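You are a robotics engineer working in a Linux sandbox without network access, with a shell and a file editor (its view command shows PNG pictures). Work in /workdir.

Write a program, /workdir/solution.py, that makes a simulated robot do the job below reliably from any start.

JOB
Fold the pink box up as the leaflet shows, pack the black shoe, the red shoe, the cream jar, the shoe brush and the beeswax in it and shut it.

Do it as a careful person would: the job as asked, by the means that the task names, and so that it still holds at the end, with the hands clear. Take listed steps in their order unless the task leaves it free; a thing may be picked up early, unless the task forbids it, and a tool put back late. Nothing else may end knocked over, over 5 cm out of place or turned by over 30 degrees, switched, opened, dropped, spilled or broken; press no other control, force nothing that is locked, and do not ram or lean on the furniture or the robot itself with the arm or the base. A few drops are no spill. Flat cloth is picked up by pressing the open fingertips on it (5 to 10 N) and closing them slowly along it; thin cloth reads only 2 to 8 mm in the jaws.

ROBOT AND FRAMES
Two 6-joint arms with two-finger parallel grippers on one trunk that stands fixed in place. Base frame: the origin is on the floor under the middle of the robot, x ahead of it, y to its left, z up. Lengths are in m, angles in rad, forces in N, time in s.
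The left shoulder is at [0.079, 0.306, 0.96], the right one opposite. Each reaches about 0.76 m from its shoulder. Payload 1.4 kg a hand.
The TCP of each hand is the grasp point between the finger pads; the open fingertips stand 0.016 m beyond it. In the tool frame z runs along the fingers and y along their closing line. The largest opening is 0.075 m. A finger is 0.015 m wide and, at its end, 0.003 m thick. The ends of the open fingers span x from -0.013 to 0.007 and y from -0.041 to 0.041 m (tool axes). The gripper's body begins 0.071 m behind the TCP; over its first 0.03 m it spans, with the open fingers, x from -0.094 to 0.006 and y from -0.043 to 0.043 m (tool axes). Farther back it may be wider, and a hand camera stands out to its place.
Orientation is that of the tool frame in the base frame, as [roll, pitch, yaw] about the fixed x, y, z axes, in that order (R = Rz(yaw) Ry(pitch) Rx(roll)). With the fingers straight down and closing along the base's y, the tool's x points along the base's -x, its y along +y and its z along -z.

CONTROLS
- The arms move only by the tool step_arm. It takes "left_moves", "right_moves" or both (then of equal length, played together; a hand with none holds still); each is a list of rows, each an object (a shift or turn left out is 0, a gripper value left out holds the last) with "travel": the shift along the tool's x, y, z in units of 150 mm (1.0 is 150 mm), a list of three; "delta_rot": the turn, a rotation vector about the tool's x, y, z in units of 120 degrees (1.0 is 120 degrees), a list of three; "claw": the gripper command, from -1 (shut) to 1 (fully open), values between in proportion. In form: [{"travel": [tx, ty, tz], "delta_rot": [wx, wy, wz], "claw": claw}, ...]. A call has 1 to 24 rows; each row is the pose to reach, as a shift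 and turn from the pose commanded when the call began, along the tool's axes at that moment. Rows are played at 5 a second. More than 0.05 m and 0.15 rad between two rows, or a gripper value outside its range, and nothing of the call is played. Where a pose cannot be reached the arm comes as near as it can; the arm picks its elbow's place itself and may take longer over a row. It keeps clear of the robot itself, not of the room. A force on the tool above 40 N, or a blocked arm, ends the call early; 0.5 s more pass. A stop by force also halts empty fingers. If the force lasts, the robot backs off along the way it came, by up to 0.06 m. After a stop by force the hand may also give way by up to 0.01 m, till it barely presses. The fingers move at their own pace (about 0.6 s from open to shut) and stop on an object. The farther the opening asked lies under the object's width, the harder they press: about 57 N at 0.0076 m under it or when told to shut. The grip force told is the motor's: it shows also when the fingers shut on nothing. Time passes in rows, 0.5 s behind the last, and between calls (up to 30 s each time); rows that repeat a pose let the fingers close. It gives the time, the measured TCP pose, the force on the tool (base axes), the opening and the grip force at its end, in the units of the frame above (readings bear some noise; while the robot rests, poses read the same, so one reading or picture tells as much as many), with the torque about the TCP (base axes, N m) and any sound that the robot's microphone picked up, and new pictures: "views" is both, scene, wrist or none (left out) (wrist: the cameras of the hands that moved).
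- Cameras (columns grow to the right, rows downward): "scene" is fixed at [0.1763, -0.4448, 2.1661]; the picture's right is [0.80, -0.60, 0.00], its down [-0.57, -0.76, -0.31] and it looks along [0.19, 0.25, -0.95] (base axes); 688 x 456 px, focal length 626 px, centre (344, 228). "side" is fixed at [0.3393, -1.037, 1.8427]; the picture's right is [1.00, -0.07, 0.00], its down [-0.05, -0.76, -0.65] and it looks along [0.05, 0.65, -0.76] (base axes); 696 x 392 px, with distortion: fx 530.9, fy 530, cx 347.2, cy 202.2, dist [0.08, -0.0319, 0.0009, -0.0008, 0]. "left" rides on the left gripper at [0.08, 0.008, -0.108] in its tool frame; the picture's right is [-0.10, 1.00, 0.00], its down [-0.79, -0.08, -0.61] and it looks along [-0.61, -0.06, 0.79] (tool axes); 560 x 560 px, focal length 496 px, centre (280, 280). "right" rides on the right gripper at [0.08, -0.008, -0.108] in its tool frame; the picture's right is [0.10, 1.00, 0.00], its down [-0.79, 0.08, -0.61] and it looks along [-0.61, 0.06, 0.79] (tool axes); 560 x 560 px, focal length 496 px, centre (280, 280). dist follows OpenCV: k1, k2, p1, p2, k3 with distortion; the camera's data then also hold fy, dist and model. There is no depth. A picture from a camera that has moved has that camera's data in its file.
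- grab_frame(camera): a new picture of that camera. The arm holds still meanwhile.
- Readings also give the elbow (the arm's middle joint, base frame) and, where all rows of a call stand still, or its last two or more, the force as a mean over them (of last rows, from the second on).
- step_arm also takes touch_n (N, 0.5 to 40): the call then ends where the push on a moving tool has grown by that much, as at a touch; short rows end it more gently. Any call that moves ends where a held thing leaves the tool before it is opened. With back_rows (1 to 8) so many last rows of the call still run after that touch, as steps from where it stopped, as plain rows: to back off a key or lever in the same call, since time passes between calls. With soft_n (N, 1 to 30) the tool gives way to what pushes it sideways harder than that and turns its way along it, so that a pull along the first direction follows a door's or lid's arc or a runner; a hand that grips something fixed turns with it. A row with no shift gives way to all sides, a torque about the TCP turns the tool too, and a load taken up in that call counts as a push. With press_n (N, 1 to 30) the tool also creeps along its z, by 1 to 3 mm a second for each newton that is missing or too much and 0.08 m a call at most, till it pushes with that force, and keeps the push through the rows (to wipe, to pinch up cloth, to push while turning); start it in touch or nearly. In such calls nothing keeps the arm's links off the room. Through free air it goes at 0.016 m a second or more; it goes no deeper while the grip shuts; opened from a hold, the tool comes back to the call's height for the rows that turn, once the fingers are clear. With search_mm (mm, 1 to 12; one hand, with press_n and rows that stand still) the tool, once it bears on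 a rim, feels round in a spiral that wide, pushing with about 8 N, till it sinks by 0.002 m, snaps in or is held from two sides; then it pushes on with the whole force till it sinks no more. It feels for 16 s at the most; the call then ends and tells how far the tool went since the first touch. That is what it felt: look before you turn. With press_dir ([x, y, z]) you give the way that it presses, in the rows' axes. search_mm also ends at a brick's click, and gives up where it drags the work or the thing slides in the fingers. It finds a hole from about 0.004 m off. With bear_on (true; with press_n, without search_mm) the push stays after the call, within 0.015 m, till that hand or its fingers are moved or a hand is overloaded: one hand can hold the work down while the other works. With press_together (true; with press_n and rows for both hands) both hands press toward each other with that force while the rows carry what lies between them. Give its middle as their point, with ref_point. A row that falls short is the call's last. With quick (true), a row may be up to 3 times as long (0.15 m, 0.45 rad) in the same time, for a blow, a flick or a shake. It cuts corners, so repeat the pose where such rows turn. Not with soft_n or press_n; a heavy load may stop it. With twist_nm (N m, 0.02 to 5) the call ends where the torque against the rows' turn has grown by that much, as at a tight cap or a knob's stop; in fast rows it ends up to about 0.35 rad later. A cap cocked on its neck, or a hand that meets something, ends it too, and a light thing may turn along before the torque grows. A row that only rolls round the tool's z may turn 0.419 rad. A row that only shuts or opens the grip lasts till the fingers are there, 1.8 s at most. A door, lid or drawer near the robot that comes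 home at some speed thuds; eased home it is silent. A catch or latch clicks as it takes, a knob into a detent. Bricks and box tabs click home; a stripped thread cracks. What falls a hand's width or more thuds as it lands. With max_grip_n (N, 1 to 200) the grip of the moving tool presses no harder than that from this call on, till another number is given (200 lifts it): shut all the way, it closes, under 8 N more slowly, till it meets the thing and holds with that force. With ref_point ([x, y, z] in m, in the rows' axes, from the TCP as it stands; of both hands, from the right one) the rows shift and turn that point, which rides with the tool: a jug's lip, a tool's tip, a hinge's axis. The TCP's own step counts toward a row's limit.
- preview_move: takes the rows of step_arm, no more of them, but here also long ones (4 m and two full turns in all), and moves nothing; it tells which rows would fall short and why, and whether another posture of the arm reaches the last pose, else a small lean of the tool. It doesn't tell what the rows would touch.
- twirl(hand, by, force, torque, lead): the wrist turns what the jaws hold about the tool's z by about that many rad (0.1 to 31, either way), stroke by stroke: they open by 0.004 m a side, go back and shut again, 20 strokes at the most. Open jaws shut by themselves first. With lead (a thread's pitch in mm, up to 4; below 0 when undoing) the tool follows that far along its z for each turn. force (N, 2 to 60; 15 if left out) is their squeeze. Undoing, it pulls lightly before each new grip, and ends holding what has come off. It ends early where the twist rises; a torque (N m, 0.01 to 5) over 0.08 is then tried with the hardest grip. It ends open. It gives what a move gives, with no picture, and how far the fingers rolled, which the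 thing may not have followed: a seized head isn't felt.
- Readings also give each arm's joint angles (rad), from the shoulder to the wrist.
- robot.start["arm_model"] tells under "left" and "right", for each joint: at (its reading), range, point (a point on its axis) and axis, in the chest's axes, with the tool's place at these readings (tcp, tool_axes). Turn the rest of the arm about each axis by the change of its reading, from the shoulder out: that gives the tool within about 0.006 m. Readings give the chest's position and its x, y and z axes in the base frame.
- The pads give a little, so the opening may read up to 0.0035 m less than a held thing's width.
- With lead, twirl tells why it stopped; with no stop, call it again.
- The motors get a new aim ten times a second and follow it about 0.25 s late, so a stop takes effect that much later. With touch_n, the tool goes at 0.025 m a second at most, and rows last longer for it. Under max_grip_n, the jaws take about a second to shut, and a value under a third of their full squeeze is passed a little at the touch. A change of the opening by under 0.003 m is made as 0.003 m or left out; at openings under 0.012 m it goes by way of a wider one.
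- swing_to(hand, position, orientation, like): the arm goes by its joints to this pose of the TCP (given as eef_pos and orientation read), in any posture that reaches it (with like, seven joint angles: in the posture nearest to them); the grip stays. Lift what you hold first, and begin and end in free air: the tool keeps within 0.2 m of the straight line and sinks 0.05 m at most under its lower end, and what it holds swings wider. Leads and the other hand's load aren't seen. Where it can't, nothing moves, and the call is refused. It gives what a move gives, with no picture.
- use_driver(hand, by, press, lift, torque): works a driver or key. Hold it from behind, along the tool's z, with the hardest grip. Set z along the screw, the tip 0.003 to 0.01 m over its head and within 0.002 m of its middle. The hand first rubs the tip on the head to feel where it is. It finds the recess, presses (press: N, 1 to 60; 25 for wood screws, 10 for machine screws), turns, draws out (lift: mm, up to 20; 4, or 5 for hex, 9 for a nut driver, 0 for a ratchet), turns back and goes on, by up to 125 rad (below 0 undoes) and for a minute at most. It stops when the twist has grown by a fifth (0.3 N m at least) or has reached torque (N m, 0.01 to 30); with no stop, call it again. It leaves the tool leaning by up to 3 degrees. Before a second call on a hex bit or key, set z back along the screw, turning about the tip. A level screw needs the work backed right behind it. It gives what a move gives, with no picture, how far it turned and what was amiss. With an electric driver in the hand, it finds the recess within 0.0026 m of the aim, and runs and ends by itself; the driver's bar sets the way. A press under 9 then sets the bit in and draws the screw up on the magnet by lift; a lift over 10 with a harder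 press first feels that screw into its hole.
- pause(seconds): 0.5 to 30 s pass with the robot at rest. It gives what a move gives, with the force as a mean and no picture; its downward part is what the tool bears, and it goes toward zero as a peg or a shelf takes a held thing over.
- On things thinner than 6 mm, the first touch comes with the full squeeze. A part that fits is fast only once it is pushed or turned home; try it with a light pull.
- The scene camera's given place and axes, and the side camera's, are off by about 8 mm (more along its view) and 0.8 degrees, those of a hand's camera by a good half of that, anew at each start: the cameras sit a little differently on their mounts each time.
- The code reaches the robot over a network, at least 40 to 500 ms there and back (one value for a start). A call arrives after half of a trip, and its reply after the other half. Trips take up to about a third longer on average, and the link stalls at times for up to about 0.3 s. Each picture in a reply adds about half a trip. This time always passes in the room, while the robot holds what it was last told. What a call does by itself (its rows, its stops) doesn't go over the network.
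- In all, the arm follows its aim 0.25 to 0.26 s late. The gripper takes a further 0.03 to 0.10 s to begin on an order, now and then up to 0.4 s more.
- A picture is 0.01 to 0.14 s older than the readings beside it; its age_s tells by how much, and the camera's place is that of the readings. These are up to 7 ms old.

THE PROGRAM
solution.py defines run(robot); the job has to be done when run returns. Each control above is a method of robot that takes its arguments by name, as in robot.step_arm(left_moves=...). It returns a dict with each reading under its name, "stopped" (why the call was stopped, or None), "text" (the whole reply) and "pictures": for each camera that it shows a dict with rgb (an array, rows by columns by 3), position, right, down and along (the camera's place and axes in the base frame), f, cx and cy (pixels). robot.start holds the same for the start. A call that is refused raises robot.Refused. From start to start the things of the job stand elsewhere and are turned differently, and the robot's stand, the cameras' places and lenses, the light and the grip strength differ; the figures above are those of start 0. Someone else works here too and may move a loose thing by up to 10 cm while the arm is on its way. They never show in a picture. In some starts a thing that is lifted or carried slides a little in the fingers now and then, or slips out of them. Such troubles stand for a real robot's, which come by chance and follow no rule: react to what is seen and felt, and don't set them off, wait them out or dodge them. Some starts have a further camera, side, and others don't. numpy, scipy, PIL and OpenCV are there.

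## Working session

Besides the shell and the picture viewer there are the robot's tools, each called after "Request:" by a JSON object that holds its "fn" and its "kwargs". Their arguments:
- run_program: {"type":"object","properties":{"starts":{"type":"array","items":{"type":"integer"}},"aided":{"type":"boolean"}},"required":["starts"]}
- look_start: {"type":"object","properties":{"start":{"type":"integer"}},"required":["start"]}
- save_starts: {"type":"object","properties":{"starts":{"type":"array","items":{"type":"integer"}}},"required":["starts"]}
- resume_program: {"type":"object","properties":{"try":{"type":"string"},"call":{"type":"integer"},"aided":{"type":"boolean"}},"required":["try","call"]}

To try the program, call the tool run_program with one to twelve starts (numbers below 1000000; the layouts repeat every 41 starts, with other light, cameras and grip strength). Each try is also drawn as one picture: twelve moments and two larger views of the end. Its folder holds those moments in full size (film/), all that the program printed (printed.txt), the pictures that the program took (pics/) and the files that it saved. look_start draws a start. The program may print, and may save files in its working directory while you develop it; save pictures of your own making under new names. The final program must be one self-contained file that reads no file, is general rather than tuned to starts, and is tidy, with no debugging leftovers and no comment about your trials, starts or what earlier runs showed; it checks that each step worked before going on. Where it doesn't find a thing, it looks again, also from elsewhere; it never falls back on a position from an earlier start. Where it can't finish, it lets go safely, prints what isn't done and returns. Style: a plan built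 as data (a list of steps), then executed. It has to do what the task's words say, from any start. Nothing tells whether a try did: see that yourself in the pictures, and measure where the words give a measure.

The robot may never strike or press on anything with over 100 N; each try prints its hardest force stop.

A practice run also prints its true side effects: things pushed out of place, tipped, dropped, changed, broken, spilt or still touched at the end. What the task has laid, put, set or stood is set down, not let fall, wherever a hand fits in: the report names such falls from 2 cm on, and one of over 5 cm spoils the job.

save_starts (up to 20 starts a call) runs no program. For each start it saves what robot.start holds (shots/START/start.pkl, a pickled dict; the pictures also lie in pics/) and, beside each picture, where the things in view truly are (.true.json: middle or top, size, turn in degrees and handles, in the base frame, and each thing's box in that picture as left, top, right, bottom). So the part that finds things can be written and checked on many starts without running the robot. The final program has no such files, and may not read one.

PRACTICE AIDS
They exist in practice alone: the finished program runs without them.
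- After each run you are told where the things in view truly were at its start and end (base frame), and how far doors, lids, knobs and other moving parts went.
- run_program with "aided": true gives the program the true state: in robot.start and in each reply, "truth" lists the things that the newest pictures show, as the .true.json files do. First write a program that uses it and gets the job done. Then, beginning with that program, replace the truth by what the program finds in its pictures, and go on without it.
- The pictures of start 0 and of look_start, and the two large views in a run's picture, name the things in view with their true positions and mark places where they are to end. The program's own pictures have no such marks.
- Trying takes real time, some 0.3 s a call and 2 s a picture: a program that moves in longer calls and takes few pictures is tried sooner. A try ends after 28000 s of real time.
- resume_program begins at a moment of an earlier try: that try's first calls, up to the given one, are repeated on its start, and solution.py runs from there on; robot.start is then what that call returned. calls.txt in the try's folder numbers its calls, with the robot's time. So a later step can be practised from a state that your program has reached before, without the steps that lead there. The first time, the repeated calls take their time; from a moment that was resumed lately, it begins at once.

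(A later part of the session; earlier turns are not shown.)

```bash
cd /workdir && for s in 18 0 22 7 4 11 13; do echo "#### $s"; awk '/STAGE [0-9] fold the lid.s wings/{f=1} /STAGE [0-9] fold the lid.s flap/{f=0} f' runs/099_start$s/log.txt | grep -E "== DO|turned|Setback|gripped|peak|miss \[" | sed -E 's/\b(S[LR]|F[LRW]|WT|IW|B[LR])[0-9]+ ?//g; s/score [0-9]+ at//' | cut -c1-130 | grep -v hold | head -12; done
```

```text
#### 18
== DO right wing  [417.7   0.3  90. ] Grip l{pitch40, sense1, ahead25} Pinch r{}
  396 clamped miss [-2.  -0.3 -1.5] P [-0.4  2.2  1.1] g5 WR15
  398 over miss [-0.4 -4.4 -0.2] P [ 0.3  1.4 -0.7] g4 WR137
  399 rel miss [ 0.9 -1.5  0.4] P [-0.1  0.2  0. ] g20 WR80
== DO left wing  [422.6  -2.8  90.1] Grip r{pitch-40, sense-1, ahead50} Pinch l{}
  416 clamped miss [-4.6  0.7  0.1] P [ 0.6 -0.  -0.4] g2 WL50
  418 over miss [-0.1  0.6 -0.2] P [ 0.3 -0.1  0.1] g2 WL143
  419 rel miss [-0.  -0.4 -0.6] P [0.  0.  0.4] g20 WL84
#### 0
== DO left wing  [438.  -16.8  89.8] Grip r{pitch-40, sense-1, ahead25} Pinch l{}
  489 clamped miss [-2.7 -2.  -3.1] P [ 0.3  0.7 -0.3] g5 WL12
  491 over miss [1.5 0.5 0.2] P [-0.3 -0.2  0.6] g5 WL132
  492 rel miss [ 0.3 -0.3 -2.1] P [ 0.  -0.3  1.6] g20 WL77
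== DO right wing  [442.  -14.9  90. ] Grip l{pitch40, sense1, ahead50} Pinch r{}
  512 clamped miss [-6.2  4.8 -2.3] P [ 1.1 -2.8 -2.4] g5 WR33
  514 over miss [ 0.4 -0.6  4. ] P [ 0.4  1.  -1.5] g4 WR130
  515 rel miss [0.2 2.5 1.2] P [ 0.1 -0.2 -1.2] g20 WR76
#### 22
== DO left wing  [432.2   1.3  89.6] Grip r{pitch-40, sense-1, ahead25} Pinch l{}
  436 clamped miss [-1.6  1.   1.2] P [ 0.3  0.1 -0.4] g2 WL24
  438 over miss [-0.4  1.8 -0.8] P [ 0.1 -0.5  0.2] g2 LID-2 WL143
  439 rel miss [-2.2  0.8  0.9] P [ 0.2 -0.1 -0.4] g20 WL84
== DO right wing  [433.9  -0.2  89.6] Grip l{pitch40, sense1, ahead50} Pinch r{}
  460 clamped miss [-4.6  4.5 -1.8] P [ 0.9 -2.8 -2.3] g6 WR31
  462 over miss [-0.2 -0.1  3.5] P [ 0.4  0.8 -1.3] g6 WR128
  463 rel miss [ 1.1  0.1 -1. ] P [-0.1  0.2  0.7] g20 WR75
#### 7
  379 astride miss [0.5 0.3 1.9] P [ 0.7 -0.2 -0.8] g55 BW41
  380 gripped miss [-0.6  0.7  0.1] P [ 0.4  0.2 -0.3] g39 BW41
  385 down miss [-0.2 -0.8  1.2] P [ 0.3 -0.2 -0.4] g39 
== DO left wing  [430.   -1.2  90.3] Grip r{pitch-40, sense-1, ahead25} Pinch l{}
  410 clamped miss [-0.3  0.1  0.6] P [ 0.6  0.9 -0.6] g4 WL18
  412 over miss [0.5 2.1 0.5] P [ 0.2 -0.7 -0.6] g2 WL144
  413 rel miss [ 0.3 -0.4 -0.3] P [0.1 0.  0. ] g20 WL84
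== DO right wing  [433.   -2.6  90.2] Grip l{pitch40, sense1, ahead50} Pinch r{}
  428 clamped miss [-5.8  3.8 -2.1] P [ 1.  -2.3 -1.8] g5 WR35
  430 over miss [ 0.6 -1.4  1.9] P [ 0.2  0.8 -0.9] g4 WR132
  431 rel miss [-0.2  1.2 -1.1] P [-0.1 -0.   0.7] g20 WR77
#### 4
== DO left wing  [431.  -14.7  90. ] Grip r{pitch-40, sense-1, ahead25} Pinch l{}
  496 clamped miss [-1.  -1.4 -1.6] P [ 0.6  1.4 -0.7] g4 WL16
  498 over miss [1.5 1.8 1.2] P [-0.1 -0.7 -0.5] g4 WL137
  499 rel miss [ 1.1 -2.7 -1.5] P [-0.1 -0.1  0.9] g20 WL80
== DO right wing  [433.8 -13.9  90. ] Grip l{pitch40, sense1, ahead50} Pinch r{}
  515 clamped miss [-6.6  4.7 -3.1] P [ 0.9 -1.9 -1.5] g5 WR35
  517 over miss [ 0.1 -0.5  2.8] P [ 0.4  0.6 -1.2] g5 WR132
  518 rel miss [ 0.7  1.2 -1.9] P [0.1 0.3 1.2] g20 WR77
#### 11
== DO right wing  [450.5  14.9  89.9] Grip l{pitch40, sense1, ahead25} Pinch r{}
  508 clamped miss [-2.3 -0.4 -0.6] P [-0.1  0.8  0.5] g2 WR24
  510 over miss [ 0.4 -0.5 -0.3] P [0.1 0.1 0.1] g2 LID-2 WR144
  511 rel miss [ 0.2  0.6 -0. ] P [ 0.1 -0.1 -0.1] g20 WR85
== DO left wing  [453.8  14.4  90.5] Grip r{pitch-40, sense-1, ahead25} Pinch l{}
  528 clamped miss [-0.5 -0.7 -0.8] P [ 0.1  0.3 -0.1] g5 WL16
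  530 over miss [0.3 0.7 1.7] P [ 0.1 -0.6 -0.5] g4 WL137
  531 rel miss [ 0.1 -0.  -1.3] P [ 0.  -0.2  0.9] g20 WL80
#### 13
== DO left wing  [427.9 -14.5  90. ] Grip r{pitch-40, sense-1, ahead25} Pinch l{}
  515 clamped miss [-2.   0.9  0.8] P [ 0.4  0.1 -0.5] g2 LID2 WL24
  517 over miss [-0.1  1.2 -0. ] P [ 0.2 -0.4 -0.2] g2 WL144
  518 rel miss [-3.1 -0.6 -0.7] P [ 0.1 -0.2  0.6] g20 WL84
== DO right wing  [430.2 -15.   90.1] Grip l{pitch40, sense1, ahead50} Pinch r{}
  535 clamped miss [-5.3  4.2 -2.1] P [ 1.  -2.2 -2. ] g5 WR34
  537 over miss [ 0.3 -0.8  2.1] P [ 0.2  0.6 -0.8] g5 WR132
  538 rel miss [-0.2  0.5 -0.2] P [ 0.2 -0.1 -0.1] g20 WR77
```

```bash
cd /workdir && cat > sb.sh <<'E'
#!/bin/bash
# ./sb.sh RUN START PATTERN [before] [after] : lines round the first setback that matches
grep -v "    see\|CHECKPOINT" runs/$(printf %03d $1)_start$2/log.txt | grep -m1 -B${4:-6} -A${5:-0} "$3" | sed -E 's/\b(S[LR]|[FB][LR]|FW)(8[3-9]|9[012]) ?//g; s/\b(WT|IW)[0-9]+ ?//g; s/ +/ /g; s/np.float64//g' | cut -c1-${W:-170}
E
chmod +x sb.sh; echo A; ./sb.sh 99 11 "Setback: the red shoe is not" 5 5; ./sb.sh 99 13 "Setback: a move was" 7 9;  echo B; ./sb.sh 99 2 "Setback: a move was" 8 3; echo C; ./sb.sh 99 0 "Setback: an arm" 4 0; ./sb.sh 99 22 "Setback: an arm" 4 0
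```

```text
A
 survey [463.2 14.3 165. ] FR93 BL94 BW27 LID2 WL90 WR91 FLAP68 | 450 14 z741 yaw165 t0 FLAP68 missing [] cre[12 3] sho[13 3] red[10 2] bla[12 0] bee[13 2]
== STAGE 7 pack the things
== aside shoe brush 12 right [ 586. -450. -2.] [ 489. -379. 150.]
== DO red shoe score 20 at [463.2 14.3 165. ] Grasp l{}(0, -15, 0) c2 Grasp l{}(0, -15, 0) c5
 look red shoe 0.63 [-36. -8. 2.] 64
Setback: the red shoe is not where it was
 survey [463.6 14.7 165. ] FR93 BL94 BW26 LID3 WL90 WR91 FLAP69 | 450 14 z741 yaw165 t0 FLAP68 missing [] cre[12 3] sho[13 3] red[10 2] bla[12 0] bee[13 2]
== aside shoe brush 12 right [ 586. -450. -2.] [ 489. -379. 150.]
== DO red shoe score 20 at [463.6 14.7 165. ] Grasp l{}(0, -15, 0) c2 Grasp l{}(0, -15, 0) c5
 look red shoe 0.53 [-36. -8. 2.] 64
Setback: the red shoe is not where it was
 survey [422.4 -7.5 60.3] SL93 BW27 LID5 WL91 WR83 FLAP68 | 433 -10 z741 yaw60 t0 missing ['black shoe'] bla[-11 6] red[-8 1] cre[-12 4] bee[-9 2] sho[-11 1]
== station [422.4 -7.5 60.3] 0.06
== DO black shoe score 7 at [422.4 -7.5 60.3] Grasp l{}(0, 0, 0) c8 Grasp l{}(0, 0, 0) c4
 look black shoe 0.78 [ 2. -1. 2.] 73
 685 astride miss [-0.6 0.6 -0.3] P [-0.1 0. 0.8] g75 BW32 WR77 FLAP66
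 686 gripped miss [-1.3 1. -0.9] P [-0. -0.3 1.6] g40 BW32 WR77 FLAP66
 !! 687 stopped in row 5 (left hand): the held thing left the tool; the commanded pose is now the measured one
Setback: a move was stopped (stopped in row 5 (left hand): the held thing left the tool; the commanded pose is now the measured one)
 survey [422.3 -7.6 60.3] SL93 BW27 LID5 WL91 WR82 FLAP68 | 433 -10 z741 yaw60 t0 missing ['black shoe'] bla[-6 4] red[-8 1] cre[-12 4] bee[-9 2] sho[-11 1]
== DO black shoe score 15 at [422.3 -7.6 60.3] Grasp l{}(0, 0, 0) c0 Grasp l{}(0, 0, 0) c4
 look black shoe 0.74 [ -3. 1. -23.] 76
Setback: the black shoe is not where it was
 survey [422.4 -7.6 60.3] SL93 BW27 LID5 WL91 WR82 FLAP68 | 433 -10 z741 yaw60 t0 missing ['black shoe'] bla[-6 4] red[-8 1] cre[-12 4] bee[-9 2] sho[-11 1]
== station [420. 30. 60.] 0.58
== leg [422.4 -7.6 60.3] [420. 30. 60.] 3 of 3 left
 check ['left'] True [1.5 0. ]
 715 hold miss [ 0.6 -1.5 2.8] P [-0.3 -0.1 -0.8] g2 BW32 WR77
B
 365 ('tip', 90) tip [-32. 43.6] P [ 1.6 -0.2 -6.1] g55 FL94 FR94 BR76 
 366 ('down', 36) tip [-28.7 35.3] P [ 1.2 -0.3 -7.9] g42 BR76 
 367 ('down', 31) tip [-27.8 30.5] P [ 1.4 -0.5 -9.9] g42 BR76 
 368 ('down', 25) tip [-25.6 22.8] P [ 1.5 -0.4 -9.2] g42 BR76 
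 369 ('down', 19) tip [-30. 14.] P [ 2.7 -0.2 -6.3] g42 BR76 
 !! 370 stopped in row 8 (right hand): the held thing left the tool; the commanded pose is now the measured one
 374 pinched tip [-1.8 9.2] P [ 1.1 -0.8 -24. ] g8 BR76 
 !! 375 stopped in row 7 (right hand): the force on the tool passed its limit at 40 N (the readings are from after the stop); the commanded pose is now the measured one
Setback: a move was stopped (stopped in row 7 (right hand): the force on the tool passed its limit at 40 N (the readings are from after the stop); the commanded pose is n
== DO front wall score 21 at [362.5 -32. 0.3] Roll r{sense1, along0, pitch0} Hold l{}
 check ['left', 'right'] False [0. 0.]
Setback: the box is not where it was
C
 151 10 tip [40.5 4.5] P [-11.1 0.1 1.8] g75 SL8 SR44
 152 14 tip [39.4 9.3] P [-11. 0. 1.5] g75 SL14 SR44
 153 18 tip [-11.7 14. ] P [-2.4 -0.4 -0.2] g75 SR44
 !! 154 right hand out of reach, approached as far as the arm can: row 3 (row 3: the arm would meet the other arm; short by 0.003 m and 0.087 rad)
Setback: an arm cannot follow its way
 122 26 tip [38. 11.3] P [-11.2 0.2 2.8] g75 SL17 SR45
 123 30 tip [38.1 11.3] P [-11.5 0.4 3. ] g75 SL17 SR45
 124 34 tip [-18.3 15.6] P [-1.4 -0.2 1.3] g75 SL2 SR45
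 !! 125 right hand out of reach, approached as far as the arm can: row 2 (row 2: the arm would meet the other arm; short by 0.004 m and 0.105 rad)
Setback: an arm cannot follow its way
```

```bash
cd /workdir && cat src/e_start.py
```

```text
# ---------------------------------------------------------------- getting about, looking round and calibrating

EYE = np.array([80.0, 0, -108.0])               # a hand camera's place in the tool
GAZE = unit([-0.39, 0, 0.92])                   # the middle of the part of its picture that the fingers leave free


def upright(hand, point, lean=0.0, tilt=0.0, roll=0.0):
    """The tool's turn over a point: leaning out from the arm's foot, tilted sideways and rolled."""
    return rz(bearing(point[0] - 60, point[1] - 300 * SIDE[hand])) @ ry(-lean) @ rx(tilt) @ rz(roll) @ DOWN


def aimed(turn, target, distance):
    """The tool pose with the given turn whose camera looks at the target."""
    return shift(*(np.asarray(target) - apply(turn, EYE + GAZE * distance))) @ turn


def steepness(eye, target):
    return bearing(length((eye - target)[..., :2]), (eye - target)[..., 2])


def raised(arm, tool, height):
    """A pose so much higher; where the arm needs that, drawn in or out or leaning out. It may still be out of reach."""
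    centre = shift(*tool[:3, 3]) @ rz(bearing(*(tool - FOOT[arm.hand])[:2, 3]))
    draws, leans = grid((0, 12, 25, 45, 70, -25, -50), (0, 6, 12, 20, 30)).T
    tools = centre @ shift(-draws, 0, height) @ ry(-leans) @ inverse(centre) @ tool
    margins = arm.plan(Pose(tools))[2]
    return tools[np.where(margins > 1.5, abs(draws) + 2 * leans, 1000 - margins).argmin()] if height > 0 else tool


def travel(arm, pose):
    """Go to a pose, high enough for the hand and its load to pass over all that stands on the table."""
    obstacles, best, ends = arm.cell.obstacles(), (-np.inf, None), np.array([arm.goal.tool, pose.tool])
    for level in TABLE + np.array([0, 100, 140, 180, 220, 260, 300]):
        lifted = np.array([raised(arm, end, level - end[2, 3]) for end in ends])
        if level > TABLE and (arm.plan(Pose(lifted))[2] < np.minimum(arm.plan(Pose(ends))[2], 1)).any():
            continue
        q = solve(arm.hand, np.array([ends[0], *lifted, ends[1]]))
        way = forward(arm.hand, np.concatenate([np.linspace(q[i], q[i + 1], count)[1:] for i, count in enumerate((4, 24, 4))]))
        room = hand_clearance(way, np.full(len(way), OPEN), obstacles)
        if arm.load is not None:
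            room = np.minimum(room, cKDTree(obstacles).query(apply(way, arm.load))[0].min(1))
        room = room[np.min(length(way[:, None, :3, 3] - ends[:, :3, 3]), 1) > 15].min(initial=ENOUGH)
        best = max(best, (room, lifted, way), key=lambda option: option[0])
        if room >= ENOUGH:
            break
    if arm.load is not None:
        return arm.move(*map(Pose, best[2]), step=30, turn=7, holding=True)
    up, over = best[1]
    if up[2, 3] > ends[0, 2, 3]:
        arm.move(Pose(up), step=40)
    arm.swing(Pose(over, pose.gap))
    if over[2, 3] > ends[1, 2, 3]:
        arm.move(pose, step=35)


def park(cell, *hands, back=0):
    """Take hands out of the way and out of the scene camera's view."""
    for hand in hands or HANDS:
        arm, place = cell.arms[hand], (200 - 140 * back, (560 + 40 * back) * SIDE[hand], 990)
        if length(arm.goal.tool[:3, 3] - place) > 30 or arm.goal.gap < OPEN - 3:
            travel(arm, Pose(shift(*place) @ upright(hand, place), OPEN))


def back_off(arm):
    """Set down what the hand holds, let go, and draw the fingers out of whatever they are in."""
    if arm.goal.force.any() or length(arm.push()) > 2:
        arm.move(Pose(arm.tool()), step=15)
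    arm.astray = 0.0
    if arm.load is not None and arm.gap() > 8:
        drop = apply(arm.goal.tool, arm.load)[:, 2].min() - TABLE
        for _ in range(int(drop / 8) + 1):
            arm.move(Pose(shift(z=-8) @ arm.goal.tool, 0.0))
            if arm.push()[2] < -3:
                break
    arm.load, gap = None, min(arm.gap() + 14, OPEN)
    if arm.goal.tool[2, 3] < TABLE + 200:
        arm.move(*[Pose(arm.goal.tool, gap)] * 3, max_grip_n=200)
        with contextlib.suppress(Stuck):
            arm.move(Pose(arm.goal.tool @ shift(z=-30)), step=10)
        while arm.goal.tool[2, 3] < TABLE + 200:
            arm.move(Pose(raised(arm, arm.goal.tool, 40)), step=15)


def withdraw(cell):
    """Free both hands and park them, as far as that can be done."""
    steps = [functools.partial(back_off, arm) for arm in cell.arms.values()]
    for step in steps + [functools.partial(park, cell, hand) for hand in HANDS * 2]:
        with contextlib.suppress(Stuck, cell.robot.Refused):
            step()


def find_box(world, view):
    """Bring the box's place up to date from a picture of the whole table, also if it has been moved."""
    best = 0.0, None
    for reach, turn, grain in ((0, 0, 0), (40, 16, 6), (140, 56, 10), (260, 180, 16)):
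        state = world.state
        for _ in range(2 if reach and world.loose_creases() else 1):
            if reach:
                state = world.search_box(view, 16, 6, world.search_box(view, reach, turn, state, grain), grain=4)
            trial = copy.deepcopy(world)
            trial.set_box(world.box(state), *((20, 8) if reach else (4, 1.5)))
            trial.search_angles(view)
            state = trial.state
        best = max(best, (trial.see_box(view), trial), key=lambda fit: fit[0])
        if best[0] > (0.8 if reach < 40 else 0.6):
            world.state, world.covariance = best[1].state, best[1].covariance
            return
    raise Stuck("the box cannot be made out")


def peek(arm, target, like=None, distance=260):
    """A picture of a spot, taken as steeply as can be and from a pose that is like another one."""
    choices = grid((-10, 5, 20, 35), [0], range(-120, 121, 20))
    poses = stack([Pose(aimed(upright(arm.hand, target, *choice), target, distance), OPEN) for choice in choices])
    room = sweep(arm, poses, arm.cell.obstacles(), spare=-10)[0] * (steepness(apply(poses.tool, EYE), target) > 42)
    expect(room.max() > 5, f"the {arm.hand} hand cannot get a view")
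    costs = length(solve(arm.hand, poses.tool) - solve(arm.hand, arm.goal.tool if like is None else like)) + choices[:, 0] / 25
    travel(arm, poses[np.where(room > 5, costs, np.inf).argmin()])
    return arm.cell.look(arm.hand)


def find_thing(cell, view, name):
    """Look for a thing where it was, and then all over the table."""
    tiles = grid(np.arange(cell.near_edge + 90, 800, 180), np.arange(cell.left_edge - 90, -720, -180))
    last = [([cell.things[name][:2, 3]], 20)] if name in cell.things else []
    for centres, reach in last + [(tiles, 94)]:
        score, pose = see_thing(view, cell.world, name, centres, reach)
        if score > SURE[name] and cell.inside_table(pose[:2, 3]) > -5:
            cell.things[name] = pose
            return True
    return False


def look_round(cell, names):
    """Search the table with the hands' cameras, for things that the camera over it does not show."""
    spots = grid(cell.near_edge + np.array([90, 290]), np.arange(cell.left_edge - 90, -640, -200))
    for spot in sorted(spots, key=lambda spot: spot[1]):
        arm = cell.arms[HANDS[int(spot[1] < 0)]]
        if all(name in cell.things for name in names):
            break
        with contextlib.suppress(Stuck, cell.robot.Refused):
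            park(cell, OTHER[arm.hand])
            view = peek(arm, (*spot, TABLE), distance=370)
            for name in names:
                if name not in cell.things:
                    find_thing(cell, view, name)
    park(cell)


def survey(cell, surroundings=False):
    """With the hands parked, see where the box and the loose things are, and if wanted all else."""
    world = cell.world
    park(cell)
    view = cell.look("scene")
    find_box(world, view)
    if surroundings:
        cell.near_edge, cell.left_edge = see_table(view, world)
    missing = [name for name in THINGS if name not in cell.packed and not find_thing(cell, view, name)]
    if surroundings:
        leaflet, match = see_leaflet(view, world)
        expect(match > 0.6, "the leaflet cannot be made out")
        cell.fixtures = apply(leaflet, LEAFLET)
        cell.fixtures = np.r_[cell.fixtures, see_bystanders(view, world, cell.obstacles())]
    unknown = [name for name in missing if name not in cell.things]
    if unknown:
        park(cell, back=1)
        view = cell.look("scene")
        unknown = [name for name in unknown if not find_thing(cell, view, name)]
    if unknown and all(arm.calibrated for arm in cell.arms.values()):
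        look_round(cell, unknown)
    take_stock(cell)
    print("  survey", world.state[:3], believed(world), "|", truebox(), hinges(), "missing", missing, thing_errors(cell))  #D


def calibration_views(cell, hand, count):
    """Poses as unlike each other as can be from which the hand's camera sees the blank's rim."""
    arm, box, random = cell.arms[hand], cell.world.box(), np.random.default_rng(len(cell.setbacks))
    corners = apply(box, [(x, y, 0) for x in (-135, 135) for y in (-125, 110, 230)])
    poses = stack([Pose(aimed(upright(hand, target, *random.uniform((-10, -35, -100), (35, 35, 100))), target,
                              random.uniform(250, 330)), OPEN) for target in random.choice(corners, 1500)])
    x, y, z = poses.point().T
    poses = poses[(x > 250) & (x < 500) & (y * SIDE[hand] > -130) & (np.minimum(z, apply(poses.tool, EYE)[:, 2]) > TABLE + 100)]
    poses = poses[sweep(arm, poses, cell.fixtures, spare=-30)[0] > 15]
    joints = arm.plan(poses)[0] * (2, 2, 2, 1.5, 1.5, 0.7)
    chosen = [np.linalg.norm(joints - joints.mean(0), axis=1).argmin()]
    while len(chosen) < count:
        chosen.append(np.linalg.norm(joints[:, None] - joints[chosen], axis=2).min(1).argmax())
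    return [poses[i] for i in chosen]


def calibrate(cell, hand, wanted=7):
    """Learn where an arm's fingers truly are from pictures of them and of the flat blank, which must lie still."""
    arm, world = cell.arms[hand], cell.world
    before, fingers, matched = copy.deepcopy(world), False, 0
    for pose in calibration_views(cell, hand, 2 * wanted):
        try:
            travel(arm, pose)
        except cell.robot.Refused:
            continue
        view = cell.look(hand)
        fingers = fingers or world.see_fingers(view)
        if matched < 2:
            matched += world.see_box(view, world.search_box(view, 48, 8), (30, 20)) > 0.6
        else:
            matched += world.see_box(view) > 0.6
        if fingers and matched >= wanted:
            break
    park(cell, hand)
    after, view = copy.deepcopy(before), cell.look("scene")
    find_box(after, view)
    if not fingers or matched < wanted or (apart(after.box(), before.box()) > (3, 1)).any():
        cell.world = after
        raise Stuck(f"the {hand} arm's calibration did not come out")
    world.see_box(view)
    arm.calibrated = True
```

```bash
cd /workdir && sed -n 76,100p src/d_things.py; grep -n "look red shoe 0.63" -B3 runs/099_start11/log.txt | head -5 | cut -c1-100; python3 - <<'E'
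from vdev import *
import re
fs=sorted(glob.glob('runs/099_start11/view_*.pkl'))
for f in fs[::-1][:6]:
    v,W,d=saved_view(f); 
    if v.camera=='left': break
print(f, place_of(d['things']['red shoe']) if 'red shoe' in d['things'] else None, d['truth']['red shoe']['centre'])
im=v.raw.copy()
P=d['things']['red shoe']
for p in v.pixels(apply(inverse(W.camera(v))@P,SHOE)): cv2.circle(im,tuple(int(a) for a in p),2,(0,255,0),-1)
s,seen=see_thing(v,W,'red shoe',[P[:2,3]],26,0); print(s,place_of(seen))
for p in v.pixels(apply(inverse(W.camera(v))@seen,SHOE)): cv2.circle(im,tuple(int(a) for a in p),2,(0,255,255),-1)
print(W.offsets('left')*57.3, W.offsets('right')*57.3, v.joints*57.3)
v2,W2,d2=saved_view(fs[-1])
mont([im,cv2.resize(v2.raw,(560,371)).repeat(1,0)],2,size=(560,560))
E
```

```text
        row, column = np.unravel_index(scores.argmax(), scores.shape)
        if scores[row, column] > best[0]:
            best = scores[row, column], shift(centre[0] + steps[half + row], centre[1] + steps[half + column], TABLE + floor) @ rz(yaw)
    return best


def see_thing(view, world, name, centres, reach, floor=0.0):
    """The best match of a thing within reach of some places, and its pose."""
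    rough = [match_thing(view, world, name, centre, reach, range(0, LOOKS[name][3], 15), 2.0, floor) for centre in centres]
    score, pose = max(rough, key=lambda match: match[0])
    if pose is None:
        return score, pose
    x, y, yaw = place_of(pose)
    return match_thing(view, world, name, (x, y), 10, yaw + np.arange(-12, 13, 2), 1.0, floor)


def see_table(view, world):
    """The x of the table's near edge and the y of its left one."""
    xs, ys = np.arange(130, 620, 2.0), np.arange(-500, 560, 2.0)
    redness, yellowness, brightness = np.moveaxis(from_above(view, world, view.tints, xs, ys), 2, 0)
    plain = np.where((abs(redness) < 0.08) & (yellowness < 0.06) & (brightness > 0.05), np.log(brightness + 0.01) + 3 * yellowness, np.nan)
    rises = np.nan_to_num((plain[5:] - plain[:-5])[:, ys < 280]).clip(-0.15, 0.15).sum(1) * (xs[2:-3] < world.box()[0, 3])
    near = xs[2:-3][(rises > 0.5 * rises.max()) & (rises == maximum_filter1d(rises, 9))].max() + 1
    falls = np.nan_to_num((plain[:, :-5] - plain[:, 5:])[xs > near + 10]).clip(-0.15, 0.15).sum(0)
    return near, ys[2:-3][np.argmax(abs(falls) * (ys[2:-3] > 240))] + 1
338-CHECKPOINT 0587 call 587 t1174 cpu56
339-== aside shoe brush 12 right [ 586. -450.   -2.] [ 489. -379.  150.]
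340-== DO red shoe score 20 at [463.2  14.3 165. ] Grasp l{}(0, -15, 0) c2 Grasp l{}(0, -15, 0) c5
341:  look red shoe 0.63 [-36.  -8.   2.] 64
runs/099_start11/view_0830.pkl [ 566.  323. -176.] [0.554, 0.322, 0.755]
0.55468166 [ 530.  315. -174.]
[ 0.3  0.4 -0.1 -4.3 -1.8  1.9] [-0.1  0.4 -0.7 -1.9  1.3  0.4] [  3.   59.9 -52.1  83.2   1.4 -40.4]
```

View /workdir/v/a.png

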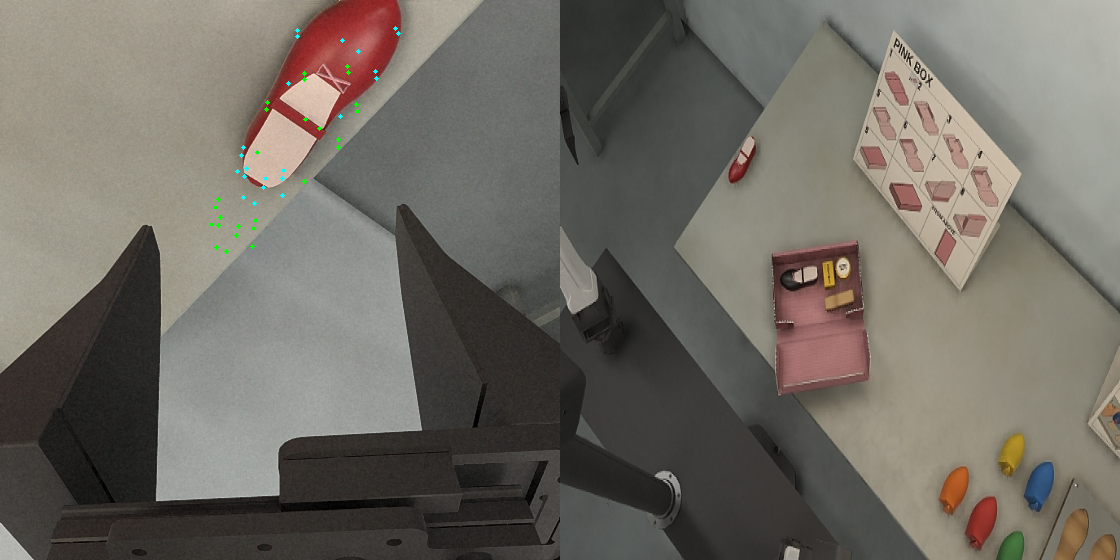

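```bash
cd /workdir && for s in 18 0 22 7 4 11 13 2; do echo -n "$s: "; grep -h "^  look" runs/099_start$s/log.txt | sed -E 's/  look (...)[a-z ]* /\1 /; s/\[ */[/; s/ +/ /g' | awk '{gsub(/[\[\]]/,""); if ($3=="None" || ($3*$3+$4*$4>49)) printf "%s %s (%s %s %s) | ", $1,$2,$3,$4,$5; n++} END{print n}' | cut -c1-400; done; grep -n "aside red\|look red" runs/099_start11/log.txt | head -8; ls runs/099_start11/pics | tail -12 | tr '\n' ' '; python3 - <<'E'
from vdev import *
v,W,d=V(99,11,830)
print(W.camera(v)[:3]*[1,1,1,1]); print(forward('left',v.joints)[:3])
import os
f=sorted(glob.glob('runs/099_start11/pics/*_left.json'))[-1]; print(f,open(f).read()[:600])
E
```

```text
18: bla 0.26 (-8. -7. -35.5) | red 0.22 (10. 14. -155.2) | sho 0.76 (-1. -9. -16.7) | 24
0: sho 0.26 (5. 17. 13.1) | red 0.24 (7. 1. -177.7) | red 0.50 (7. 3. -0.8) | bla 0.26 (-22. 3. -153.3) | 19
22: red 0.31 (4. 9. 22.3) | sho 0.68 (6. 8. -20.1) | 21
7: sho 0.46 (-4. 8. -4.) | 25
4: red 0.25 (-5. 12. 21.6) | red 0.30 (-30. -5. -151.9) | bla 0.28 (-8. 10. -148.2) | sho 0.64 (0. 11. 19.6) | 32
11: bla 0.62 (-9. -5. -177.9) | red 0.63 (-36. -8. 2.) | red 0.53 (-36. -8. 2.) | cre 0.48 (6. -7. -125.4) | red 0.57 (-36. -8. 2.) | red 0.59 (-36. -7. 2.) | red 0.54 (-36. -8. 2.) | red 0.57 (-36. -7. 2.) | red 0.57 (-36. -7. 2.) | red 0.55 (-36. -8. 2.) | 32
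13: bee 0.89 (8. -2. -4.) | 33
2: red 0.32 (3. 8. 15.) | 9
35:== aside red shoe 6 left [494. 268. 111.] [564. 321.   0.]
36:  look red shoe 0.76 [ 2.  1. -2.] 66
39:  look red shoe 0.65 [  3.    1.  178.2] 45
41:  look red shoe 0.76 [   2.   -1. -178.] 59
341:  look red shoe 0.63 [-36.  -8.   2.] 64
348:  look red shoe 0.53 [-36.  -8.   2.] 64
437:  look red shoe 0.57 [-36.  -8.   2.] 64
445:  look red shoe 0.59 [-36.  -7.   2.] 64
862_scene.json 862_scene.png 864_left.json 864_left.png 865_scene.json 865_scene.png 877_scene.json 877_scene.png 879_left.json 879_left.png 884_scene.json 884_scene.png [[ -0.6   0.6   0.5 460.9]
 [  0.8   0.5   0.4 259.9]
 [ -0.    0.7  -0.8 989.1]]
[[ -0.7  -0.7  -0.  522.2]
 [ -0.7   0.7   0.  299.8]
 [ -0.    0.   -1.  877.8]]
runs/099_start11/pics/879_left.json {"position": [0.4638, 0.2517, 0.9842], "right": [-0.6213, 0.7832, 0.0243], "down": [0.6264, 0.4778, 0.6159], "along": [0.4709, 0.3979, -0.7874], "f": 495.9, "cx": 280.0, "cy": 280.0, "age_s": 0.022}
```

```bash
cd /workdir && python3 - <<'E'
from vdev import *
for f in sorted(glob.glob('runs/099_start11/view_*.pkl')):
    d=pickle.load(open(f,'rb'))
    if d['camera']!='left' or 'red shoe' not in d['seen']: continue
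    v,W,d=saved_view(f); t=d['truth']['red shoe']
    if d['call']>600 and d['call']<820: continue
    c=np.array(t['centre'])*1000
    s,seen=see_thing(v,W,'red shoe',[c[:2]],70,0)
    print(d['call'],c,t['yaw'],'%.2f'%s,None if seen is None else place_of(seen),W.offsets('left')*57.3,v.joints*57.3, W.camera(v)[:3,3])
E
grep -n "1174\|1175\|1176\|1177\|1178\|1179\|118[0-9]" runs/099_start11/calls.txt | head -12 | tr '\n' ';'
```

```text
5 [485. 268. 755.] 19.0 0.00 None [0. 0. 0. 0. 0. 0.] [-26.9  24.4   3.7  50.4  -5.5  -8.5] [300.4 158.4 985.3]
7 [485. 268. 755.] 19.0 0.00 None [-0.1 -0.5 -0.2 -4.1 -1.   1.5] [-76.2  54.2 -40.4  77.3  30.2   4.2] [ 187.3  -44.9 1007.1]
9 [485. 268. 755.] 19.0 0.65 [494. 267. 111.] [ 0.1 -0.2 -0.  -3.9 -2.   1.7] [-20.4  -0.7  51.4   9.9   6.   93.7] [381.2 315.7 993.5]
11 [485. 268. 755.] 19.0 0.00 None [ 0.1 -0.2  0.2 -4.2 -2.   1.7] [-35.2  60.1 -49.7  85.  -32.7  44. ] [428.9 102.2 944.7]
13 [485. 268. 755.] 19.0 0.72 [487. 264. 116.] [ 0.1 -0.2  0.2 -4.2 -2.   1.7] [-35.5  -0.4  47.9  15.2   7.3 -82.2] [205.4  51.  947.4]
15 [485. 268. 755.] 19.0 0.77 [495. 267. 111.] [ 0.2  0.1 -0.  -4.2 -2.   1.7] [  9.7  49.7 -27.9  83.8 -31.6 -53.1] [ 438.1  263.7 1053.2]
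17 [485. 268. 755.] 19.0 0.00 None [ 0.1  0.1  0.1 -4.3 -1.9  1.7] [-72.1  17.   28.   19.8  24.4  15.8] [198.   72.1 936.9]
19 [485. 268. 755.] 19.0 0.75 [497. 265. 111.] [ 0.2  0.1  0.1 -4.3 -1.9  1.8] [  6.4  19.2  17.   48.  -26.1 106.1] [462.3 428.4 958.2]
42 [485. 268. 755.] 19.0 0.77 [496. 269. 109.] [ 0.1  0.2  0.  -4.3 -1.8  1.8] [ -7.1  36.2 -11.   64.6   1.5  55.1] [437.6 367.5 999.9]
56 [556. 323. 811.] 90.0 0.16 [499. 297. -94.] [ 0.1  0.2  0.  -4.3 -1.8  1.8] [  1.9  58.4 -33.8  55.3   0.9   0.2] [455.2 332.2 904.6]
60 [554. 322. 755.] 92.0 0.76 [ 566.  320. -178.] [ 0.1  0.2  0.  -4.3 -1.8  1.8] [  1.6  56.1 -35.6  59.6   1.7  -1.8] [450.4 326.8 931.7]
86 [554. 322. 755.] 92.0 0.00 None [ 0.1  0.2  0.  -4.3 -1.8  1.8] [-33.3  51.8 -22.9  50.9   1.1  -1.9] [378.4 104.8 909.3]
100 [554. 322. 755.] 92.0 0.00 None [ 0.2  0.3  0.  -4.4 -1.8  1.8] [-14.1  56.  -30.   68.8   1.3  -1.7] [403.7 227.6 935.9]
112 [554. 322. 755.] 92.0 0.00 None [ 0.2  0.3  0.  -4.4 -1.8  1.8] [-15.2  48.7 -17.2  62.8   1.6 -45.1] [379.6 133.9 936.6]
157 [554. 322. 755.] 92.0 0.22 [611. 250.  12.] [ 0.2  0.3  0.  -4.4 -1.8  1.9] [-11.3  57.6 -33.5  71.3  -2.6  13.6] [424.4 271.5 935.4]
224 [554. 322. 755.] 92.0 0.00 None [ 0.2  0.3  0.  -4.4 -1.8  1.9] [-12.7  63.3 -44.5  61.    1.2  -1.7] [462.7 223.6 909.8]
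238 [554. 322. 755.] 92.0 0.00 None [ 0.2  0.3  0.  -4.4 -1.8  1.9] [-29.8  48.7 -17.1  47.9   1.1  -1.5] [380.5 131.2 908. ]
253 [554. 322. 755.] 92.0 0.00 None [ 0.3  0.3  0.  -4.4 -1.8  1.9] [-35.8  52.7 -22.2  66.3  -9.5 -57.5] [306.7  -7.4 948.4]
318 [554. 322. 755.] 92.0 0.00 None [ 0.3  0.3  0.  -4.4 -1.8  1.9] [-44.1  48.8 -18.2  59.5  30.2 -87.6] [321.7 -70.9 883.9]
337 [554. 322. 755.] 92.0 0.00 None [ 0.3  0.3 -0.  -4.4 -1.8  1.9] [-48.8  40.3  -2.3  55.1 -29.4  88.8] [405.7  28.6 879.5]
361 [554. 322. 755.] 92.0 0.00 None [ 0.3  0.2  0.1 -4.4 -1.8  1.9] [-38.4  39.3  -1.2  55.9   0.9 -55. ] [254.8  24.2 937. ]
381 [554. 322. 755.] 92.0 0.00 None [ 0.3  0.2  0.1 -4.4 -1.8  1.9] [-38.4  39.4  -1.   55.8   1.  -55. ] [256.   23.8 937.3]
397 [554. 322. 755.] 92.0 0.00 None [ 0.3  0.2  0.1 -4.4 -1.8  1.9] [-34.4  45.   -9.6  29.   -0.1  -7.3] [379.6  81.4 886.9]
411 [554. 322. 755.] 92.0 0.00 None [ 0.3  0.2  0.1 -4.4 -1.8  1.9] [-33.9  20.4  31.3  15.5 -12.4  22.6] [309.9 191.2 881.9]
468 [554. 322. 755.] 92.0 0.38 [559. 317. 165.] [ 0.3  0.3  0.1 -4.4 -1.8  1.9] [ 15.8  30.8  18.   50.2 -27.5   7.6] [273.  370.3 922.7]
506 [554. 322. 755.] 92.0 0.00 None [ 0.3  0.3  0.1 -4.4 -1.8  1.9] [ 10.2   2.6  59.4  22.7 -44.9 -41.1] [173.  238.8 964.1]
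521 [554. 322. 755.] 92.0 0.00 None [ 0.3  0.5  0.1 -4.6 -1.8  1.9] [-22.8  58.9 -42.6  72.5 -12.5  64.1] [530.3 218.2 936.3]
539 [554. 322. 755.] 92.0 0.00 None [ 0.3  0.5 -0.  -4.5 -1.8  1.9] [-24.4  58.2 -38.3  60.2 -25.8  59.9] [534.7 178.9 899.2]
556 [554. 322. 755.] 92.0 0.00 None [ 0.3  0.5 -0.1 -4.4 -1.9  1.9] [-42.   29.2  11.8  49.4   2.4  61.3] [381.9 167.  954.3]
570 [554. 322. 755.] 92.0 0.00 None [ 0.3  0.5 -0.1 -4.4 -1.9  1.9] [-27.9  55.3 -35.4  74.7   1.2 -14.2] [366.  122.1 964.1]
575 [554. 322. 755.] 92.0 0.00 None [ 0.3  0.5 -0.  -4.4 -1.9  1.9] [-28.1  58.4 -27.3  63.4   1.3 -14.8] [363.7 120.6 903.3]
589 [554. 322. 755.] 92.0 0.66 [ 526.  316. -174.] [ 0.3  0.5 -0.1 -4.4 -1.9  1.9] [  3.   59.8 -52.   83.    1.6 -40.5] [459.3 261.5 991. ]
596 [554. 322. 755.] 92.0 0.65 [ 522.  315. -174.] [ 0.3  0.5 -0.1 -4.4 -1.9  1.9] [  3.1  59.8 -52.1  83.1   1.4 -40.5] [459.6 261.  991.1]
830 [554. 322. 755.] 92.0 0.65 [ 525.  315. -176.] [ 0.3  0.4 -0.1 -4.3 -1.8  1.9] [  3.   59.9 -52.1  83.2   1.4 -40.4] [460.9 259.9 989.1]
586:586 1174.4 s step_arm;587:587 1174.8 s grab_frame;588:588 1177.5 s swing_to;589:589 1177.9 s grab_frame;590:590 1179.9 s step_arm;591:591 1181.4 s step_arm;592:592 1183.0 s step_arm;593:593 1184.7 s swing_to;594:594 1185.1 s grab_frame;595:595 1187.8 s swing_to;596:596 1188.2 s grab_frame;
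```

```bash
cd /workdir && cat src/k_run.py; cat empty.py; sed -n 1,60p src/d_see.py | grep -n "class View" -A32
```

```text
# ---------------------------------------------------------------- the plan

EASY, POOR, PATIENCE = 12.5, 4.0, 8         # scores of ways, and setbacks that one stage may have


class Fold:
    """A step that turns a crease till a panel stands at least at some angle. It may need another step first."""

    def __init__(self, name, ways, act, least, after=None, turning=None):
        self.name, self.ways, self.act, self.least, self.after, self.turning = name, ways, act, least, after, turning or name

    def done(self, cell):
        return cell.world.angle(self.turning) >= self.least

    def ready(self, cell):
        return self.after is None or self.after.done(cell)

    def planner(self, cell):
        return functools.partial(arrange, cell, self.ways(cell.world.angles(), self.name))

    def perform(self, cell, ways):
        make_room(cell, Space(cell, [], [pose for way in ways for pose in way.outline()]))
        self.act(cell, self.name, *ways)
        survey(cell)
        expect(self.done(cell), f"the {self.name} did not stay folded")


class Pack:
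    """A step that puts a thing into the box. One that lies out of easy reach is brought nearer first."""

    def __init__(self, name):
        self.name = name

    def done(self, cell):
        return self.name in cell.packed

    def ready(self, cell):
        return self.name in cell.things

    def planner(self, cell):
        if not self.ready(cell):
            return lambda box, least: (least, [])
        transfers = Transfers(cell, self.name, cell.obstacles(self.name))
        inside = np.r_[surface(cell.world.angles()), cell.contents()]
        handy = transfers.easy or self.name in cell.put_aside
        nearer = functools.cache(lambda: ways_aside(cell, self.name, Space(cell, [])))

        def plan(box, least):
            score, ways = transfers.best(slots(cell, self.name, box)[0], np.r_[cell.fixtures, apply(box, inside)], least, 12)
            return (score, ways) if (score > EASY and not transfers.allowance) or handy or not nearer() else (EASY, nearer())

        return plan

    def perform(self, cell, ways):
        transfer(cell, self.name, *ways)
        survey(cell)


class Calibrate:
    """A step that gives an arm its bearings, and with it the camera over the table."""

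    def __init__(self, hand):
        self.hand = hand

    def done(self, cell):
        return cell.arms[self.hand].calibrated

    def perform(self, cell):
        survey(cell, surroundings=True)
        calibrate(cell, self.hand)
        survey(cell, surroundings=True)


def setbacks_at(cell, box):
    return sum((apart(box, other) < (35, 20)).all() for other in cell.setbacks)


def choose_station(cell, planners):
    """The pose of the box at which the open steps are easiest, allowing for what it takes to get it there."""
    here, points = cell.world.box(), surface(cell.world.angles(), lowest=0)[::2]
    things = [cKDTree(apply(pose, thing_points(name))) for name, pose in cell.things.items()]
    routes, best = Routes(cell), [-np.inf, None]

    def cost(box):
        way, overhang = apart(box, here), -cell.inside_table(apply(box, SLABS["base"])).min()
        in_the_way = sum(thing.query(apply(box, points), distance_upper_bound=30)[0].min() < 30 for thing in things)
        moving = 0.15 + way[0] / 1000 + way[1] / 300 + 0.1 * in_the_way
        lid_away = max(box[0, 1], 0)
        return moving * (box is not here) + max(overhang, 0) / 300 + 0.5 * lid_away + 0.15 * setbacks_at(cell, box) ** 2

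    def consider(boxes):
        for its_cost, box in sorted(zip(map(cost, boxes), boxes), key=lambda option: option[0]):
            worth, feasible = len(planners) - its_cost, False
            for step, planner in planners.items():
                if worth <= best[0]:
                    break
                score, ways = planner(box, POOR)
                worth -= 1 - min((score - POOR) / 12, 1) ** 2
                feasible |= bool(ways) and step.ready(cell)
            else:
                if feasible and worth > best[0] and (box is here or routes.to(box) is not None):
                    best[:] = worth, box

    def with_room(places):
        boxes = box_at(*places.T)
        return list(boxes[box_room(cell, boxes) > 15])

    consider([here] + with_room(grid(range(300, 501, 40), range(-120, 121, 60), range(-180, 180, 30))))
    for steps in ((20, 30, 15), (10, 15, 7.5)):
        if best[1] is not None and best[1] is not here:
            consider(with_room(place_of(best[1]) + grid(*[(-each, 0, each) for each in steps])))
    expect(best[1] is not None, "there is no place for the box at which the arms can go on")
    print("== station", place_of(best[1]), "%.2f" % best[0])  #D
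    return best[1]


def in_turn(cell, steps):
    steps[0].perform(cell)


def easiest_first(cell, steps):
    """Do one of a stage's open steps, after moving the box if none is easy where it is."""
    def best_here():
        options = [(*planner(cell.world.box(), 0.0), step) for step, planner in planners.items() if step.ready(cell)]
        return max(options, key=lambda option: min(option[0], EASY + 4), default=(0, [], None))

    planners, cell.station = {step: step.planner(cell) for step in steps}, cell.world.box()
    score, ways, step = best_here()
    if score < EASY or setbacks_at(cell, cell.station) > 1:
        cell.station = choose_station(cell, planners)
        bring_box(cell, cell.station)
        planners = {step: step.planner(cell) for step in steps}
        score, ways, step = best_here()
    expect(ways, "the arms cannot reach what is to be done")
    note(step, score, ways)  #D
    step.perform(cell, ways)


LIFTS = [Fold(f"{end} side", lift_side_ways, lift_side, 25) for end in ENDS]
PLAN = [
    ("calibrate the arms", in_turn, [Calibrate(hand) for hand in HANDS]),
    ("fold up the sides", easiest_first, LIFTS + [Fold(lift.name, bend_side_ways, bend_side, 72, after=lift) for lift in LIFTS]),
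    ("fold the four ears in", easiest_first,
     [Fold(f"{end} {which} ear", ear_ways, turn_flap, 70) for which in ("front", "back") for end in ENDS]),
    ("fold the front wall up, over and into its slots", easiest_first, [Fold("front wall", roll_ways, roll_front, 80, turning="inner wall")]),
    ("raise the back wall with the lid", easiest_first, [Fold("back wall", raise_lid_ways, raise_lid, 20)]),
    ("fold the lid's wings in", easiest_first, [Fold(f"{end} wing", wing_ways, turn_flap, 70) for end in ENDS]),
    ("fold the lid's flap in", easiest_first, [Fold("lid flap", flap_ways, turn_flap, 45)]),
    ("pack the things", easiest_first, [Pack(name) for name in THINGS]),
    ("shut the lid", easiest_first, [Fold("lid", shut_ways, shut_lid, 80)]),
]


def finish(cell, advance, steps):
    """Work at a stage till all its steps are seen to be done, or patience runs out. Tells which."""
    cell.setbacks, troubles = [], (Stuck, cell.robot.Refused)
    for _ in range(len(steps) + PATIENCE):
        if all(step.done(cell) for step in steps):
            break
        try:
            advance(cell, [step for step in steps if not step.done(cell)])
        except troubles as trouble:
            print("Setback:", trouble)
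            cell.setbacks.append(cell.station)
            withdraw(cell)
            with contextlib.suppress(*troubles):
                survey(cell)
    return all(step.done(cell) for step in steps)


def run(robot):
    cell = Cell(robot)
    cell = begin(robot)  #D
    for index, (title, advance, steps) in enumerate(PLAN):
        if skip(cell, index, title): continue  #D
        if not finish(cell, advance, steps):
            withdraw(cell)
            print("Not done:", "; ".join(stage[0] for stage in PLAN[index:]))
            return
    print("The box is folded, packed and shut.")



9:class View:
10-    """One picture, with what the robot read when it was taken."""
11-
12-    def __init__(self, camera, picture, arm=None):
13-        self.camera, self.focal = camera, picture["f"]
14-        self.centre = np.array([picture["cx"], picture["cy"]], float)
15-        axes = Rotation.from_matrix(np.c_[picture["right"], picture["down"], picture["along"]]).as_matrix()
16-        self.mount = pose_of(axes, np.array(picture["position"]) * 1000)
17-        if arm:
18-            self.mount = inverse(arm.read_pose()) @ self.mount
19-            self.joints, self.gap = arm.bent_joints(), arm.gap()
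20-        self.rgb = cv2.GaussianBlur(picture["rgb"].astype(np.float32), (0, 0), 0.8)
21-        red, green, blue = np.moveaxis(self.rgb, 2, 0)
22-        self.bright = self.rgb.max(2)
23-        self.redness, self.blueness = (red - green) / (red + green + 10), (blue - green) / (blue + green + 10)
24-        lit = np.percentile(self.bright[:len(red) * 2 // 3], 70)
25-        self.clear = cv2.erode((self.bright > 0.45 * lit).astype(np.uint8), np.ones((5, 5))) > 0
26-        card = self.clear & (self.redness > 0.1) & (self.redness < 0.24) & (self.blueness > -0.05)
27-        self.card_redness = np.median(self.redness[card]) if card.sum() > 300 else 0.16
28-        self.pink = np.clip((self.redness - self.card_redness) / 0.16 + 1, -0.2, 1.2)
29-        self.clear &= (self.redness < self.card_redness + 0.14) & ((self.pink < 0.4) | (self.blueness > -0.08))
30-
31-    def pixels(self, points):
32-        """Where points, given in the camera's frame, fall in the picture."""
33-        return points[..., :2] / np.maximum(points[..., 2:], 5) * self.focal + self.centre
34-
35-    def hull(self, points):
36-        return cv2.convexHull(np.round(np.clip(self.pixels(points), -9000, 9000)).astype(np.int32))
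37-
38-    @functools.cached_property
39-    def card_votes(self):
40-        return cv2.GaussianBlur(np.where(self.clear, np.clip(2 * self.pink - 1, -1, 1), 0).astype(np.float32), (0, 0), 1.5)
41-
```

```bash
cd /workdir && cat > z1.py <<'E'
def run(robot):
    cell = begin(robot)
    finish(cell, *PLAN[0][1:])
    arm = cell.arms['left']
    def probe(tag):
        v = cell.look('left'); out = []
        for n in ('red shoe',):
            s, seen = see_thing(v, cell.world, n, [cell.things[n][:2, 3]], 70, 0)
            out.append((round(float(s), 2), None if seen is None else place_of(seen) - place_of(cell.things[n])))
        _print(tag, np.degrees(v.joints), np.degrees(arm.reading('joint angles')), out)
    for q in ((3, 60, -52, 83, 1.5, -40), (-10, 60, -52, 83, 1.5, -40), (-10, 55, -43, 79, 1.5, -40), (-10, 50, -33, 74, 1.5, -40), (-10, 60, -52, 83, 1.5, 0), (-10, 60, -52, 88, 1.5, -40)):
        park(cell, 'left')
        tool = cell.world.stand('left') @ forward('left', np.radians(q) + cell.world.offsets('left'))
        travel(arm, Pose(tool, OPEN)); probe('a')
        cell.call('pause', seconds=2); probe('b')
E
./mk.sh z1.py
```

```text
(no output)
```

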